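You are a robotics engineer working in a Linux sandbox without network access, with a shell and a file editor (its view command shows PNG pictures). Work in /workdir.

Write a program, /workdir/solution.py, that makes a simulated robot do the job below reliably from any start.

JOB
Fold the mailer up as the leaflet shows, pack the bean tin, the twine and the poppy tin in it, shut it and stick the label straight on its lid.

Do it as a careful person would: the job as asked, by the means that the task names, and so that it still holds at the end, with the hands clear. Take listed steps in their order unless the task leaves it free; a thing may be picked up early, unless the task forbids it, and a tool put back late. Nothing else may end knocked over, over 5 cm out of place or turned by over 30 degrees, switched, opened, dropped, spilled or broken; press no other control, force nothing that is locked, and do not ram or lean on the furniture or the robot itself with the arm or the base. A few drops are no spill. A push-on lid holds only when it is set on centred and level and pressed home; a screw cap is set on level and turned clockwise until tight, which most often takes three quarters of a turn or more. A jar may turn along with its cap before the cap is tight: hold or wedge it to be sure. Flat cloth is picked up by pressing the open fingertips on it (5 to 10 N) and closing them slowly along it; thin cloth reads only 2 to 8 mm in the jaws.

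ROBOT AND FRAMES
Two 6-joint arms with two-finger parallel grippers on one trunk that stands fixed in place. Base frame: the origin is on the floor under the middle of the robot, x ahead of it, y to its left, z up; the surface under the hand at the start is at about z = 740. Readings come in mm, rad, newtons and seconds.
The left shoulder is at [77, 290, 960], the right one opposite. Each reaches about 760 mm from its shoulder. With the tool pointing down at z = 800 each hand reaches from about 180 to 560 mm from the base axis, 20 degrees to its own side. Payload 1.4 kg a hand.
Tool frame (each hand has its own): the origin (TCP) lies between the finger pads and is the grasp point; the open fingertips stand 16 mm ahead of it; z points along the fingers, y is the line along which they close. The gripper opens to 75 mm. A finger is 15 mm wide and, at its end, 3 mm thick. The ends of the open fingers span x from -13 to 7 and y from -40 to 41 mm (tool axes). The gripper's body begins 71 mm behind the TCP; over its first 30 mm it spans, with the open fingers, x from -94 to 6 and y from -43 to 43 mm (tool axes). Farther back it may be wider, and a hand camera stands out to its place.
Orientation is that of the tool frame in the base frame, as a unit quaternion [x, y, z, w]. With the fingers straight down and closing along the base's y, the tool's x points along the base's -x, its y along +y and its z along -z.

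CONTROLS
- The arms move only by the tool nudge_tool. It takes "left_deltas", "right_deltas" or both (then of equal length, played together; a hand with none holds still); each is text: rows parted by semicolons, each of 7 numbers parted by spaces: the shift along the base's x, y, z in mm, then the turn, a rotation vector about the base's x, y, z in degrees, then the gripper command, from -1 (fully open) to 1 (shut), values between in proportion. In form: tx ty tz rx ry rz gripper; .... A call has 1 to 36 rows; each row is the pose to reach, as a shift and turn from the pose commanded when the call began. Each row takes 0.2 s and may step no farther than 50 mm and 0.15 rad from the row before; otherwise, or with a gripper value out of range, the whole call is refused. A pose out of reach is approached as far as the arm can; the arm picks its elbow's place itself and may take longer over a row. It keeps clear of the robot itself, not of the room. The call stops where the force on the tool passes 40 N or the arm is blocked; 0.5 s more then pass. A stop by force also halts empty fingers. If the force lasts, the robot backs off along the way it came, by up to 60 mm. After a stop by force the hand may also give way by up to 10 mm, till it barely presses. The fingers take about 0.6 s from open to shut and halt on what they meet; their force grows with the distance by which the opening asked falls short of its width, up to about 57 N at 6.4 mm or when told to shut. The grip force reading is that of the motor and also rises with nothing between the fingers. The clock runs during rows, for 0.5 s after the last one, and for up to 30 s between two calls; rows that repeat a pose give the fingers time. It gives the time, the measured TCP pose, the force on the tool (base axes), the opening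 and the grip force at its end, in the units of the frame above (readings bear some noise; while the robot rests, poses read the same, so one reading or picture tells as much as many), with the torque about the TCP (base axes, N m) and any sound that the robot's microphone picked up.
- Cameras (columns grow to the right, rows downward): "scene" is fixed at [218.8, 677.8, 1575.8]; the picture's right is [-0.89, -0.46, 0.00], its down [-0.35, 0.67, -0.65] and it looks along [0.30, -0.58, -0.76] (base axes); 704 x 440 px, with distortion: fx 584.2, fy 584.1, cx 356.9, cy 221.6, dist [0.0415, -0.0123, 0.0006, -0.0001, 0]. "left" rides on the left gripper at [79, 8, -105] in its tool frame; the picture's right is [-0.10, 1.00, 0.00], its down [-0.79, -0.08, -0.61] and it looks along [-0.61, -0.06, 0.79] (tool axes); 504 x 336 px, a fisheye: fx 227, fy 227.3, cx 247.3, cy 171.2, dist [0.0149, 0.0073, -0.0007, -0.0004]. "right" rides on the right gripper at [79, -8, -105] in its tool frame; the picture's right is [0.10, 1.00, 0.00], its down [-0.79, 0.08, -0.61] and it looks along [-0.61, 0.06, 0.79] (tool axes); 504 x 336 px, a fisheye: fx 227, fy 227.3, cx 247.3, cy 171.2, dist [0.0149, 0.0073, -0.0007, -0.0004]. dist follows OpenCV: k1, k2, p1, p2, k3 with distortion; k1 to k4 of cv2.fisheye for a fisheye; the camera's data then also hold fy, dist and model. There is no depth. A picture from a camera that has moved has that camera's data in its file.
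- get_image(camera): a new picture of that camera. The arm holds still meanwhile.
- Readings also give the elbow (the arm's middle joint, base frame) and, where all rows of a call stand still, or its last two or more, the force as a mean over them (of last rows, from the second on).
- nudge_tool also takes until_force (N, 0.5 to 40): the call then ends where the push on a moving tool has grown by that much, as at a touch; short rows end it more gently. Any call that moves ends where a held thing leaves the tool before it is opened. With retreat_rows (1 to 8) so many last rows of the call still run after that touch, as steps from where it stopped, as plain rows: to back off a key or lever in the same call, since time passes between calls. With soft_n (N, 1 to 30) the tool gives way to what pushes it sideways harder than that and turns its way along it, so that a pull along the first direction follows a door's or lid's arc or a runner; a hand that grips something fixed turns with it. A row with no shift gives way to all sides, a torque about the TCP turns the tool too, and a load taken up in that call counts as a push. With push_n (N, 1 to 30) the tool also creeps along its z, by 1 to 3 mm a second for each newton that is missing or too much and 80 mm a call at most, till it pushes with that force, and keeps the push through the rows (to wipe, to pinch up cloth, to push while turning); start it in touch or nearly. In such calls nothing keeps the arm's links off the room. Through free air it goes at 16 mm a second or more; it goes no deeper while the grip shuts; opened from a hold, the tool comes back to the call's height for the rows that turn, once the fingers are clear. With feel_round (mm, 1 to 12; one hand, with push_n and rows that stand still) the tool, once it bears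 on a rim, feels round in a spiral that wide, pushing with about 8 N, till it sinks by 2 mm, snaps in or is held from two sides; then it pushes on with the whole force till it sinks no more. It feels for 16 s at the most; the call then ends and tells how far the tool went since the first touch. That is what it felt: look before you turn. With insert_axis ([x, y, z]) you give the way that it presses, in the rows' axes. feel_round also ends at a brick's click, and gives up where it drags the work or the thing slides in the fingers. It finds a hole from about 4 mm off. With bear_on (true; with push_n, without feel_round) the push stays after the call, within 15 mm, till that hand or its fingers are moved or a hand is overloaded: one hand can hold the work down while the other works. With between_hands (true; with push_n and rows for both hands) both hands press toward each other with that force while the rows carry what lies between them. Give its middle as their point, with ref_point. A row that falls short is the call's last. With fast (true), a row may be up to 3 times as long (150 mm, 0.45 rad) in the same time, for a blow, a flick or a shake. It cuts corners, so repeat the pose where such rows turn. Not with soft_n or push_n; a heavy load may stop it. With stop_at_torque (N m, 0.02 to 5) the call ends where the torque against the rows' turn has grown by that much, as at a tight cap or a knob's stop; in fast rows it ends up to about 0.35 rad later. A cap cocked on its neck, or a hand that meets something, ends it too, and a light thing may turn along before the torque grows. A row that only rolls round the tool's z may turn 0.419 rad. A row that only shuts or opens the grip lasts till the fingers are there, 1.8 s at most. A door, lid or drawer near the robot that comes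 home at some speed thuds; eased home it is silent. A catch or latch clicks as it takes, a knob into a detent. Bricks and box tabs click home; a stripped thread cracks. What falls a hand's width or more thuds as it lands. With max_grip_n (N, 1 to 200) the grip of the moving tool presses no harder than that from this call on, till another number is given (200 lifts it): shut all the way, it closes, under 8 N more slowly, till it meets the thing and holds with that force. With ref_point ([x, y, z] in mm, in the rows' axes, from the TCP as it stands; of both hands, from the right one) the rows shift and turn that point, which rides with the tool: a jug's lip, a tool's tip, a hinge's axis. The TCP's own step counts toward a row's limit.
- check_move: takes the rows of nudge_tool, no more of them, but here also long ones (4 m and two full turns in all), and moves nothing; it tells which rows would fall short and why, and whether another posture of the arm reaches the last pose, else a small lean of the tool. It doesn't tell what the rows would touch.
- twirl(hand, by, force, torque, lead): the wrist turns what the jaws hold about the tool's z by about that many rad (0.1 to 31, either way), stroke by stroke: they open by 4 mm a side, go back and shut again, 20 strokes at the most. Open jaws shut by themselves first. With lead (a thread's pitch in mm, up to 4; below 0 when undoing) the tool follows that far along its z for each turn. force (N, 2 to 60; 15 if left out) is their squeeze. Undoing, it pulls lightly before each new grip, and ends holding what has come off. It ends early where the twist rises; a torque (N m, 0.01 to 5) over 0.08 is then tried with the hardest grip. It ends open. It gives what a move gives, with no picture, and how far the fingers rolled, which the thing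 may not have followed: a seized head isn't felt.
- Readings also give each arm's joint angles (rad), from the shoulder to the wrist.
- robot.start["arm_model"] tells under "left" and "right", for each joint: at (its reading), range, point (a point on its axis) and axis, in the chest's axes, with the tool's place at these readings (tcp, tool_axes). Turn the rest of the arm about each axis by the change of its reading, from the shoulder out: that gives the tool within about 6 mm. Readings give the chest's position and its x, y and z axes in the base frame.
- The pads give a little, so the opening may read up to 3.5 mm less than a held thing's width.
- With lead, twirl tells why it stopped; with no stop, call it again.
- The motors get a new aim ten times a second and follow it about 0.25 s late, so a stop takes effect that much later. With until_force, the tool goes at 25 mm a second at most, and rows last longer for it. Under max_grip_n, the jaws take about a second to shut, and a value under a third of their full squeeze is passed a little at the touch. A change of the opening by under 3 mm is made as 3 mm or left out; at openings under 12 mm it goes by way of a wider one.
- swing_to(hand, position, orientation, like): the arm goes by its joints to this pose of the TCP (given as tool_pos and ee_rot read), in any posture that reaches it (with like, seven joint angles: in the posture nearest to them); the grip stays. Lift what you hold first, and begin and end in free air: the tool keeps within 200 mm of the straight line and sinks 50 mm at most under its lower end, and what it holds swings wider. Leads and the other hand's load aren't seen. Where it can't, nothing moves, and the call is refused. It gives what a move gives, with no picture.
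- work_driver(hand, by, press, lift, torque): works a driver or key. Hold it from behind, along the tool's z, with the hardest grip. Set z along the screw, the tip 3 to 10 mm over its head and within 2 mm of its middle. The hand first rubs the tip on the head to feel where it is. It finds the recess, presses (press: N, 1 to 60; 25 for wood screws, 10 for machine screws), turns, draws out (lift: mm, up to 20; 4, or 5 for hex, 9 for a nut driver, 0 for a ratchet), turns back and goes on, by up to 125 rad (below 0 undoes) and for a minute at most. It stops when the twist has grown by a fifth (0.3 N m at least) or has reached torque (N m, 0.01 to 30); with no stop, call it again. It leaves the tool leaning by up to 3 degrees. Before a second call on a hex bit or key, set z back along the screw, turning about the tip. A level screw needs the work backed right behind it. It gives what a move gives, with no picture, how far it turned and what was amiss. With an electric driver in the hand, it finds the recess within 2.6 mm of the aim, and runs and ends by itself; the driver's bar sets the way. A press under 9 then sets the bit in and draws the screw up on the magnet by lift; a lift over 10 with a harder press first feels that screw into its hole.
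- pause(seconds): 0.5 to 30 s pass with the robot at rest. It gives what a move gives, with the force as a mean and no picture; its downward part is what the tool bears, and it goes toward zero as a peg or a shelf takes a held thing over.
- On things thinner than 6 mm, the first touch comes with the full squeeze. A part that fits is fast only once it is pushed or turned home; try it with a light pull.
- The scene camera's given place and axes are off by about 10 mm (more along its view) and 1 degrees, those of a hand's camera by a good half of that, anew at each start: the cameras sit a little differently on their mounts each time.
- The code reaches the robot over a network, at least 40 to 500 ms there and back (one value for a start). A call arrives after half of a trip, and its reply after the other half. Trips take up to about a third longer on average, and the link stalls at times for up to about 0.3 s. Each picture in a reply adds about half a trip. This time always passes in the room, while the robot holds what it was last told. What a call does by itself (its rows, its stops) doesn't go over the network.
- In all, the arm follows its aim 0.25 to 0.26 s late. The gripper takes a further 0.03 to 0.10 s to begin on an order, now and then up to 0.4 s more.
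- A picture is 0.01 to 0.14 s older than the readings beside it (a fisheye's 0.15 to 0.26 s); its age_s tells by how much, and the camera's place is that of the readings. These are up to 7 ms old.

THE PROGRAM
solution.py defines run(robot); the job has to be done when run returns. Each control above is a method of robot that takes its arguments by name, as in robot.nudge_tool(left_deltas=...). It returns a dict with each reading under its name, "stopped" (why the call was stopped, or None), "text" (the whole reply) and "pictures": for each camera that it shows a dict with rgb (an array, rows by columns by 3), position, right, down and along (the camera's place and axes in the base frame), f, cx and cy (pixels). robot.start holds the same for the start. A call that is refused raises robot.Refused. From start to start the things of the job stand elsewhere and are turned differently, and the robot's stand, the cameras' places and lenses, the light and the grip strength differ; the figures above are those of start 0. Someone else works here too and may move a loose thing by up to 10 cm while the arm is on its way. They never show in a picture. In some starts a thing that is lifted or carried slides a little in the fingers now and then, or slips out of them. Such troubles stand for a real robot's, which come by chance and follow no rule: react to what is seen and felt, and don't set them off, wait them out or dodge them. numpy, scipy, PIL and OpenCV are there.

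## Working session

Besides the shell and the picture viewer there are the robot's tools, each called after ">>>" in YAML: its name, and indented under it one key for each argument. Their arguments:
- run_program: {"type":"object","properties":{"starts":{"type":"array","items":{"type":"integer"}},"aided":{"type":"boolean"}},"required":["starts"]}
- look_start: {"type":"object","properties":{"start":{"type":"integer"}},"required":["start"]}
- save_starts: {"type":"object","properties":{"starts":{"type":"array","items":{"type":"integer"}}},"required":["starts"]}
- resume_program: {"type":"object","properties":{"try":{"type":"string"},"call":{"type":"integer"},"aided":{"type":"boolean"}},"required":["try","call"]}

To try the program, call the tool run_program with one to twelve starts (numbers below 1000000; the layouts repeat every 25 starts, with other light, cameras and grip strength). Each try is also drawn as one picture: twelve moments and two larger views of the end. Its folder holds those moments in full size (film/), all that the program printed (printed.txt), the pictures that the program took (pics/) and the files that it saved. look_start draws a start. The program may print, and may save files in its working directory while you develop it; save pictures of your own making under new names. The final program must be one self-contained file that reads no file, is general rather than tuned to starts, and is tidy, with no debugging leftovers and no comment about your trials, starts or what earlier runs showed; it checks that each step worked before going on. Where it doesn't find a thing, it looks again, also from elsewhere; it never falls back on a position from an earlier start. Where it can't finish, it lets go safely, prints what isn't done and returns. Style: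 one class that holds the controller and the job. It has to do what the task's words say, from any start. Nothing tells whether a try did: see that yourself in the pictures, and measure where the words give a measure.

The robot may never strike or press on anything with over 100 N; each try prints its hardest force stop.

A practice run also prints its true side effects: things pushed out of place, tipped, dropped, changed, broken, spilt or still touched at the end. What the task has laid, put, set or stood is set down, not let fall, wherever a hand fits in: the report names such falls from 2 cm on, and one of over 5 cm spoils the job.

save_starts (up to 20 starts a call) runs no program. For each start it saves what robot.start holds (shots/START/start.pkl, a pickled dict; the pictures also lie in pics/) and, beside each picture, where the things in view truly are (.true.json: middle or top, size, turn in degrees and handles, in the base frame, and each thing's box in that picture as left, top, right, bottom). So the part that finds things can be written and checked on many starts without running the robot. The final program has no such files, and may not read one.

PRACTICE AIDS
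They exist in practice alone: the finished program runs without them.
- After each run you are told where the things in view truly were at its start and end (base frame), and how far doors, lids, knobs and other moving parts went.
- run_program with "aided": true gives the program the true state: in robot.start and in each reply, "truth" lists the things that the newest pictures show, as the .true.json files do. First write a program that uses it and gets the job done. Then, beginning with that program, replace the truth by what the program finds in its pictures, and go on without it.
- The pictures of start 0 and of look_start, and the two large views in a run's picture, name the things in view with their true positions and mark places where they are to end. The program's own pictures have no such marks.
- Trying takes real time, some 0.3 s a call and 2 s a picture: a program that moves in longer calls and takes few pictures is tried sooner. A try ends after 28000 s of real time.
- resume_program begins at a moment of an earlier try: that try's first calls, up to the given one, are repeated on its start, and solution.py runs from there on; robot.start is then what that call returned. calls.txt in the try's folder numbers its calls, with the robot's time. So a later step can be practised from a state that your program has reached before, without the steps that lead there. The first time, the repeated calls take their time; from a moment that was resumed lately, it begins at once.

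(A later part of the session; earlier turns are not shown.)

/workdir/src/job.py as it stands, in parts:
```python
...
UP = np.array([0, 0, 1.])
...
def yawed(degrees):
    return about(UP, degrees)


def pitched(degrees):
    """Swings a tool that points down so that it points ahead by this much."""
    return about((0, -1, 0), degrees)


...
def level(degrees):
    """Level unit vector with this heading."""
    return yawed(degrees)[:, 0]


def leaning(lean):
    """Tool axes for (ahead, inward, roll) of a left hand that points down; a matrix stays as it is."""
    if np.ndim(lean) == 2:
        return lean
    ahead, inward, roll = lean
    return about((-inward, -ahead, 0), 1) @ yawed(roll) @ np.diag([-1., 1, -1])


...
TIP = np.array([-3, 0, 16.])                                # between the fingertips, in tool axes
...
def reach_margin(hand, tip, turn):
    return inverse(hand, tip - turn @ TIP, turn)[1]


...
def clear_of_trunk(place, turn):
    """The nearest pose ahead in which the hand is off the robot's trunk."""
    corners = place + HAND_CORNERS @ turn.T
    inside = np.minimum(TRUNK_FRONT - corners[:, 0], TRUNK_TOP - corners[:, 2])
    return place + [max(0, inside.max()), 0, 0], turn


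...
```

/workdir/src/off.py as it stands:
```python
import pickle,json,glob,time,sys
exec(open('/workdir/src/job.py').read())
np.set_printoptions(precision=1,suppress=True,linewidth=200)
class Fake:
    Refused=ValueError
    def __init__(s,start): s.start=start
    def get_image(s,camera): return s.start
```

```bash
cat > /tmp/t2.py <<'E'
exec(open('/workdir/src/off.py').read())
L=[(602,398,-27),(456,309,31),(456,367,2),(476,386,-36),(385,418,-32),(563,354,-27),(597,300,12),(507,372,14),(370,376,35),(303,336,-33),(574,404,10),(480,467,15),(300,300,0),(300,460,35),(300,460,-35),(300,300,35),(600,460,-36),(600,300,36),(330,330,-10)]
def mar(tips,R):
    m=min(reach_margin('left',t,R) for t in tips); tr=max(clear_of_trunk(t-R@TIP,R)[0][0]-(t-R@TIP)[0] for t in tips); return m,tr
for x,y,h in L:
    c=np.array([x,y,815.]); u=level(h); v=np.cross(UP,u); s=''
    for roll in(-90,90):
        for pitch in (62,):
          for side in (1,-1):
            e=c-u*31.5+v*44*side; R=yawed(h)@pitched(pitch)@leaning((0,0,roll))
            m,tr=mar([e-u*35+5*UP,e,e+110*UP-40*v*side],R); s+=' | r%d s%d %.2f t%.0f'%(roll,side,m,tr)
    print((x,y,h),s)
print('lay')
for roll in(-90,90):
  for x0,y0 in((410,-30),(410,40),(440,40),(420,90)):
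    s=''
    for b in range(-75,31,15):
        B=yawed(b); R=B@pitched(62)@leaning((0,0,roll)); c=np.array([x0,y0,741.5])
        m,tr=mar([c+B@p for p in([-7,44,161],[-30,44,81],[-72,44,81])],R)
        Rr=(B*[1,-1,1])@leaning((5,30,-30))*[1,-1,1]
        s+=' | %d: %.2f t%.0f r%.2f'%(b,m,tr,reach_margin('right',c+B@[12,-22,76],Rr))
    print(roll,x0,y0,s)
E
python3 /tmp/t2.py
```

```text
(602, 398, -27)  | r-90 s1 -0.15 t0 | r-90 s-1 -0.02 t0 | r90 s1 0.63 t0 | r90 s-1 0.70 t0
(456, 309, 31)  | r-90 s1 0.28 t0 | r-90 s-1 0.58 t0 | r90 s1 -0.01 t0 | r90 s-1 -0.19 t0
(456, 367, 2)  | r-90 s1 0.05 t0 | r-90 s-1 0.02 t0 | r90 s1 0.21 t0 | r90 s-1 0.04 t0
(476, 386, -36)  | r-90 s1 -0.71 t0 | r-90 s-1 -0.59 t0 | r90 s1 0.47 t0 | r90 s-1 0.48 t0
(385, 418, -32)  | r-90 s1 -0.97 t0 | r-90 s-1 -0.92 t18 | r90 s1 0.46 t0 | r90 s-1 0.46 t13
(563, 354, -27)  | r-90 s1 -0.10 t0 | r-90 s-1 0.05 t0 | r90 s1 0.65 t0 | r90 s-1 0.73 t0
(597, 300, 12)  | r-90 s1 0.59 t0 | r-90 s-1 0.71 t0 | r90 s1 0.39 t0 | r90 s-1 0.31 t0
(507, 372, 14)  | r-90 s1 0.23 t0 | r-90 s-1 0.35 t0 | r90 s1 0.24 t0 | r90 s-1 0.23 t0
(370, 376, 35)  | r-90 s1 -0.10 t13 | r-90 s-1 0.27 t0 | r90 s1 -2.05 t31 | r90 s-1 -0.18 t0
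(303, 336, -33)  | r-90 s1 -0.97 t37 | r-90 s-1 -0.93 t64 | r90 s1 0.45 t18 | r90 s-1 0.25 t41
(574, 404, 10)  | r-90 s1 0.46 t0 | r-90 s-1 0.53 t0 | r90 s1 0.57 t0 | r90 s-1 0.49 t0
(480, 467, 15)  | r-90 s1 0.24 t0 | r-90 s-1 0.22 t0 | r90 s1 0.38 t0 | r90 s-1 0.23 t0
(300, 300, 0)  | r-90 s1 -1.83 t42 | r-90 s-1 -0.23 t42 | r90 s1 -0.23 t42 | r90 s-1 -1.83 t42
(300, 460, 35)  | r-90 s1 -1.84 t42 | r-90 s-1 -0.19 t18 | r90 s1 -0.27 t64 | r90 s-1 -1.84 t38
(300, 460, -35)  | r-90 s1 -0.48 t38 | r-90 s-1 -0.39 t64 | r90 s1 0.23 t18 | r90 s-1 0.23 t42
(300, 300, 35)  | r-90 s1 0.11 t42 | r-90 s-1 0.45 t18 | r90 s1 -0.99 t64 | r90 s-1 -1.02 t38
(600, 460, -36)  | r-90 s1 -0.58 t0 | r-90 s-1 -0.49 t0 | r90 s1 0.17 t0 | r90 s-1 0.51 t0
(600, 300, 36)  | r-90 s1 0.71 t0 | r-90 s-1 0.64 t0 | r90 s1 0.01 t0 | r90 s-1 -0.14 t0
(330, 330, -10)  | r-90 s1 -0.37 t31 | r-90 s-1 -2.11 t33 | r90 s1 0.11 t21 | r90 s-1 -0.60 t31
lay
-90 410 -30  | -75: -0.11 t0 r0.66 | -60: 0.21 t0 r0.92 | -45: 0.32 t0 r0.96 | -30: 0.36 t0 r1.05 | -15: 0.54 t0 r1.19 | 0: 0.55 t0 r1.00 | 15: 0.46 t0 r0.78 | 30: 0.22 t0 r0.52
-90 410 40  | -75: -0.38 t0 r0.53 | -60: 0.03 t0 r0.83 | -45: 0.16 t0 r1.12 | -30: 0.15 t0 r1.23 | -15: 0.27 t0 r1.17 | 0: 0.54 t0 r0.99 | 15: 0.47 t0 r0.65 | 30: 0.45 t0 r0.29
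-90 440 40  | -75: -0.40 t0 r0.58 | -60: 0.01 t0 r0.88 | -45: 0.27 t0 r1.16 | -30: 0.24 t0 r1.22 | -15: 0.34 t0 r1.04 | 0: 0.58 t0 r0.73 | 15: 0.49 t0 r0.39 | 30: 0.45 t0 r0.03
-90 420 90  | -75: -0.66 t0 r0.47 | -60: -0.16 t0 r0.77 | -45: 0.14 t0 r1.05 | -30: 0.06 t0 r1.16 | -15: 0.13 t0 r0.94 | 0: 0.35 t0 r0.65 | 15: 0.49 t0 r0.32 | 30: 0.46 t0 r-0.04
90 410 -30  | -75: 0.64 t0 r0.66 | -60: 0.64 t0 r0.92 | -45: 0.40 t0 r0.96 | -30: 0.27 t0 r1.05 | -15: 0.15 t0 r1.19 | 0: -0.29 t0 r1.00 | 15: -0.96 t0 r0.78 | 30: -0.91 t0 r0.52
90 410 40  | -75: 0.53 t0 r0.53 | -60: 0.61 t0 r0.83 | -45: 0.33 t0 r1.12 | -30: 0.14 t0 r1.23 | -15: 0.08 t0 r1.17 | 0: -0.13 t0 r0.99 | 15: -0.78 t0 r0.65 | 30: -1.05 t0 r0.29
90 440 40  | -75: 0.53 t0 r0.58 | -60: 0.70 t0 r0.88 | -45: 0.45 t0 r1.16 | -30: 0.25 t0 r1.22 | -15: 0.17 t0 r1.04 | 0: -0.02 t0 r0.73 | 15: -0.59 t0 r0.39 | 30: -1.03 t0 r0.03
90 420 90  | -75: 0.48 t0 r0.47 | -60: 0.60 t0 r0.77 | -45: 0.37 t0 r1.05 | -30: 0.13 t0 r1.16 | -15: 0.01 t0 r0.94 | 0: 0.05 t0 r0.65 | 15: -0.54 t0 r0.32 | 30: -0.96 t0 r-0.04
```

View /workdir/runs/064_start1/film.png

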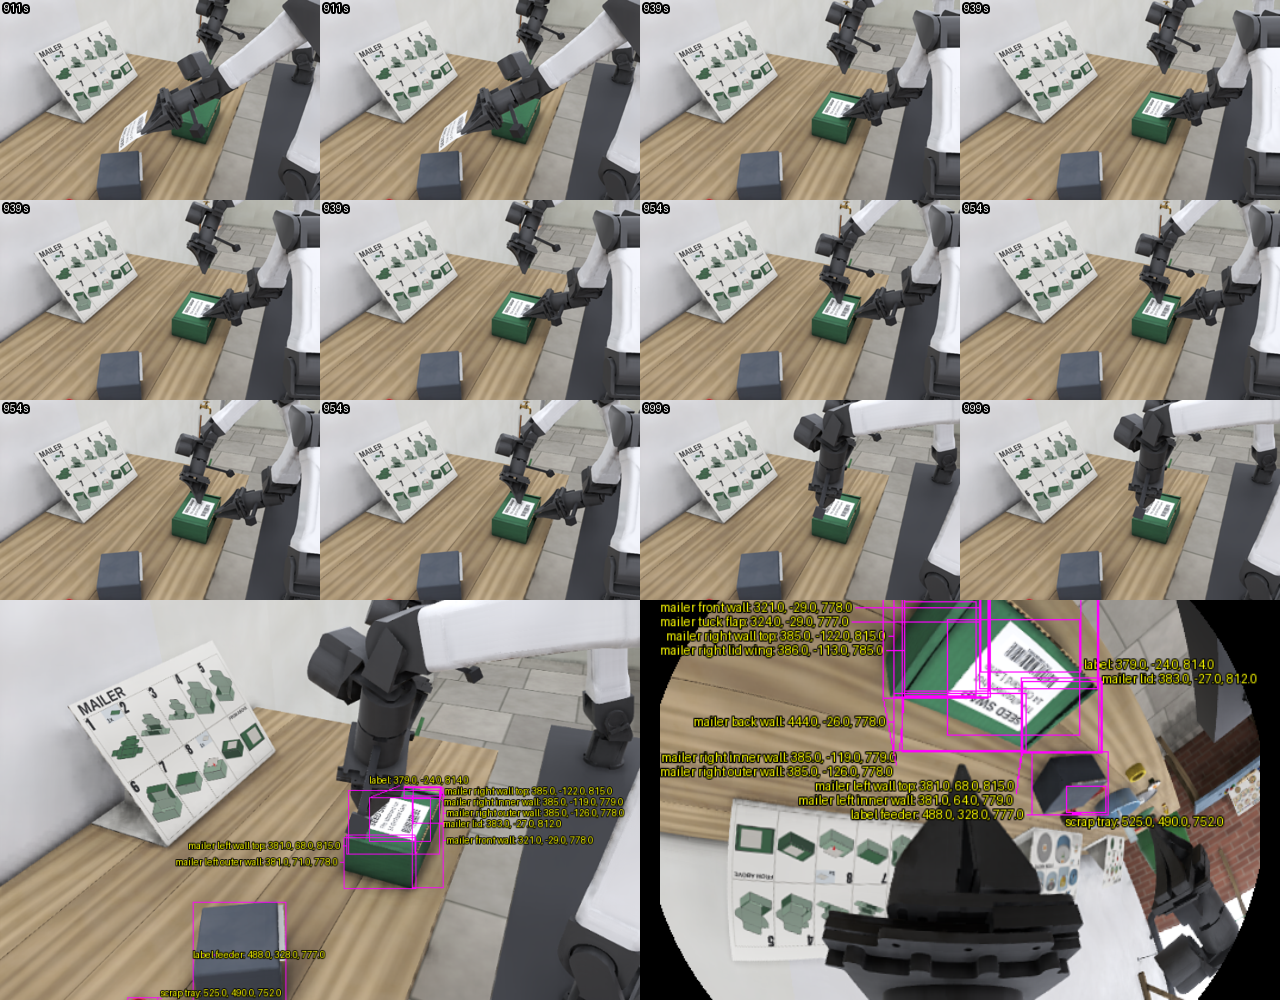

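```bash
cd /workdir; cat runs/*/dbg.txt | grep -o "stopped in row [0-9]* ([a-z ]*): .*" | sed 's/row [0-9]*/row N/' | cut -c1-230 | sort | uniq -c | sort -rn | head; grep -h "left the tool" runs/*/dbg.txt | head -3 | cut -c1-400; sed -n '/^def run/,$p' runs/060_start1/solution.py | cut -c1-240 | head -12; sed 's/\. / /g; s/\.\]/]/g; s/\[ */[/g; s/  */ /g' runs/063_start1/dbg.txt | cut -c1-150 | head -24
```

```text
      4 stopped in row N (right hand): the force on the tool passed its limit at 40 N (the readings are from after the stop); the commanded pose is now the measured one']
      3 stopped in row N (left hand): the held thing left the tool; the commanded pose is now the measured one']
      2 stopped in row N (right hand): the held thing left the tool; the commanded pose is now the measured one']
      1 stopped in row N (right hand): the force on the tool passed its limit at 49 N (the readings are from after the stop); the commanded pose is now the measured one']
      1 stopped in row N (right hand): the force on the tool passed its limit at 42 N (the readings are from after the stop); the commanded pose is now the measured one']
      1 stopped in row N (right hand): the force on the tool passed its limit at 41 N (the readings are from after the stop); the commanded pose is now the measured one']
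      1 stopped in row N (left hand): the force on the tool passed its limit at 40 N (the readings are from after the stop); the commanded pose is now the measured one']
      1 stopped in row N (left hand): the arm was blocked (hand on something outside); the commanded pose is now the measured one ['stopped in row 9 (left hand): the arm was blocked (hand on something outside); the commanded pose is now t
   >> 155 ['stopped in row 4 (right hand): the held thing left the tool; the commanded pose is now the measured one']
   >> 321 ['stopped in row 3 (left hand): the held thing left the tool; the commanded pose is now the measured one']
   >> 328 ['stopped in row 2 (left hand): the held thing left the tool; the commanded pose is now the measured one']
def run(robot):
    watchdog(1500); h='left'
    d=begin(robot,'059/pressed'); L=d.truth['label']; a=D(L['yaw']+90); u=np.array([np.cos(a),np.sin(a),0]); e=np.array(L['centre'])-u*(45.5-14)
    R=rz(a)@ry(D(-60))@lean(0,0,-90)
    d.to(h,e-u*50+UP*90,R,G(30)); d.do(h,dict(p=e-u*45+UP*5),dict(p=e-u*10,step=6),dict(p=e,step=4),dict(n=2)); lab(d,'at'); d.pic('scene'); d.pic(h)
    d.do(h,dict(g=1,n=6),max_grip_n=30); lab(d,'shut'); d.pic('scene'); d.pic(h); d.mark('pinched')
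    for k in(15,35,60,100):
        d.do(h,dict(p=e+UP*k+u*k*0.1,step=5),dict(n=1)); lab(d,k); d.pic('scene')
    d.pic(h); d.mark('peeled')
    d.to('right',[400,60,900],pitched(D(70),45)); d.pic('right')
372 917s over l at [-12 42 160] err [-4 -2 -2] F [-2 8 0] op 0 None
 label [5 -0 135] -10.0 46 [837.0, 914.0]
376 924s 45 l at [-12 43 126] err [-5 -1 -6] F [0 -1 5] op 0 
 label [9 1 105] -5.0 38 [815.0, 877.0]
377 926s 38 l at [-15 45 120] err [-1 1 -4] F [0 -0 4] op 0 
 label [9 2 102] -3.0 34 [815.0, 870.0]
380 929s 30 l at [-21 45 110] err [-1 1 -5] F [0 0 4] op 0 
 label [5 2 96] -2.0 26 [815.0, 859.0]
381 931s 22 l at [-27 47 102] err [-3 3 -4] F [1 1 4] op 0 
 label [1 4 92] -1.0 19 [815.0, 850.0]
384 934s 15 l at [-29 46 94] err [-2 2 -3] F [0 -1 4] op 0 
 label [-1 3 88] -1.0 12 [815.0, 843.0]
385 936s 8 l at [-32 47 84] err [-3 3 -4] F [1 -0 4] op 0 
 label [-4 3 82] 0.0 3 [814.0, 832.0]
386 938s 3 l at [-32 46 80] err [-2 2 -1] F [0 -0 5] op 0 
 label [-3 3 80] 0.0 2 [812.0, 829.0]
MARK laid call 388
389 941s open l at [-29 47 87] err [-3 3 -0] F [-2 1 -5] op 14 
 label [-5 3 80] 0.0 2 [812.0, 829.0]
391 943s 10 l at [-39 44 86] err [-3 -0 -1] F [4 -6 -5] op 14 
 label [-10 2 80] 3.0 2 [813.0, 830.0]
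393 946s 20 l at [-49 44 86] err [-2 0 -1] F [3 -6 -5] op 14 
 label [-17 4 80] 5.0 2 [813.0, 830.0]
395 949s 35 l at [-62 45 86] err [-1 1 -1] F [3 1 -5] op 14 
```

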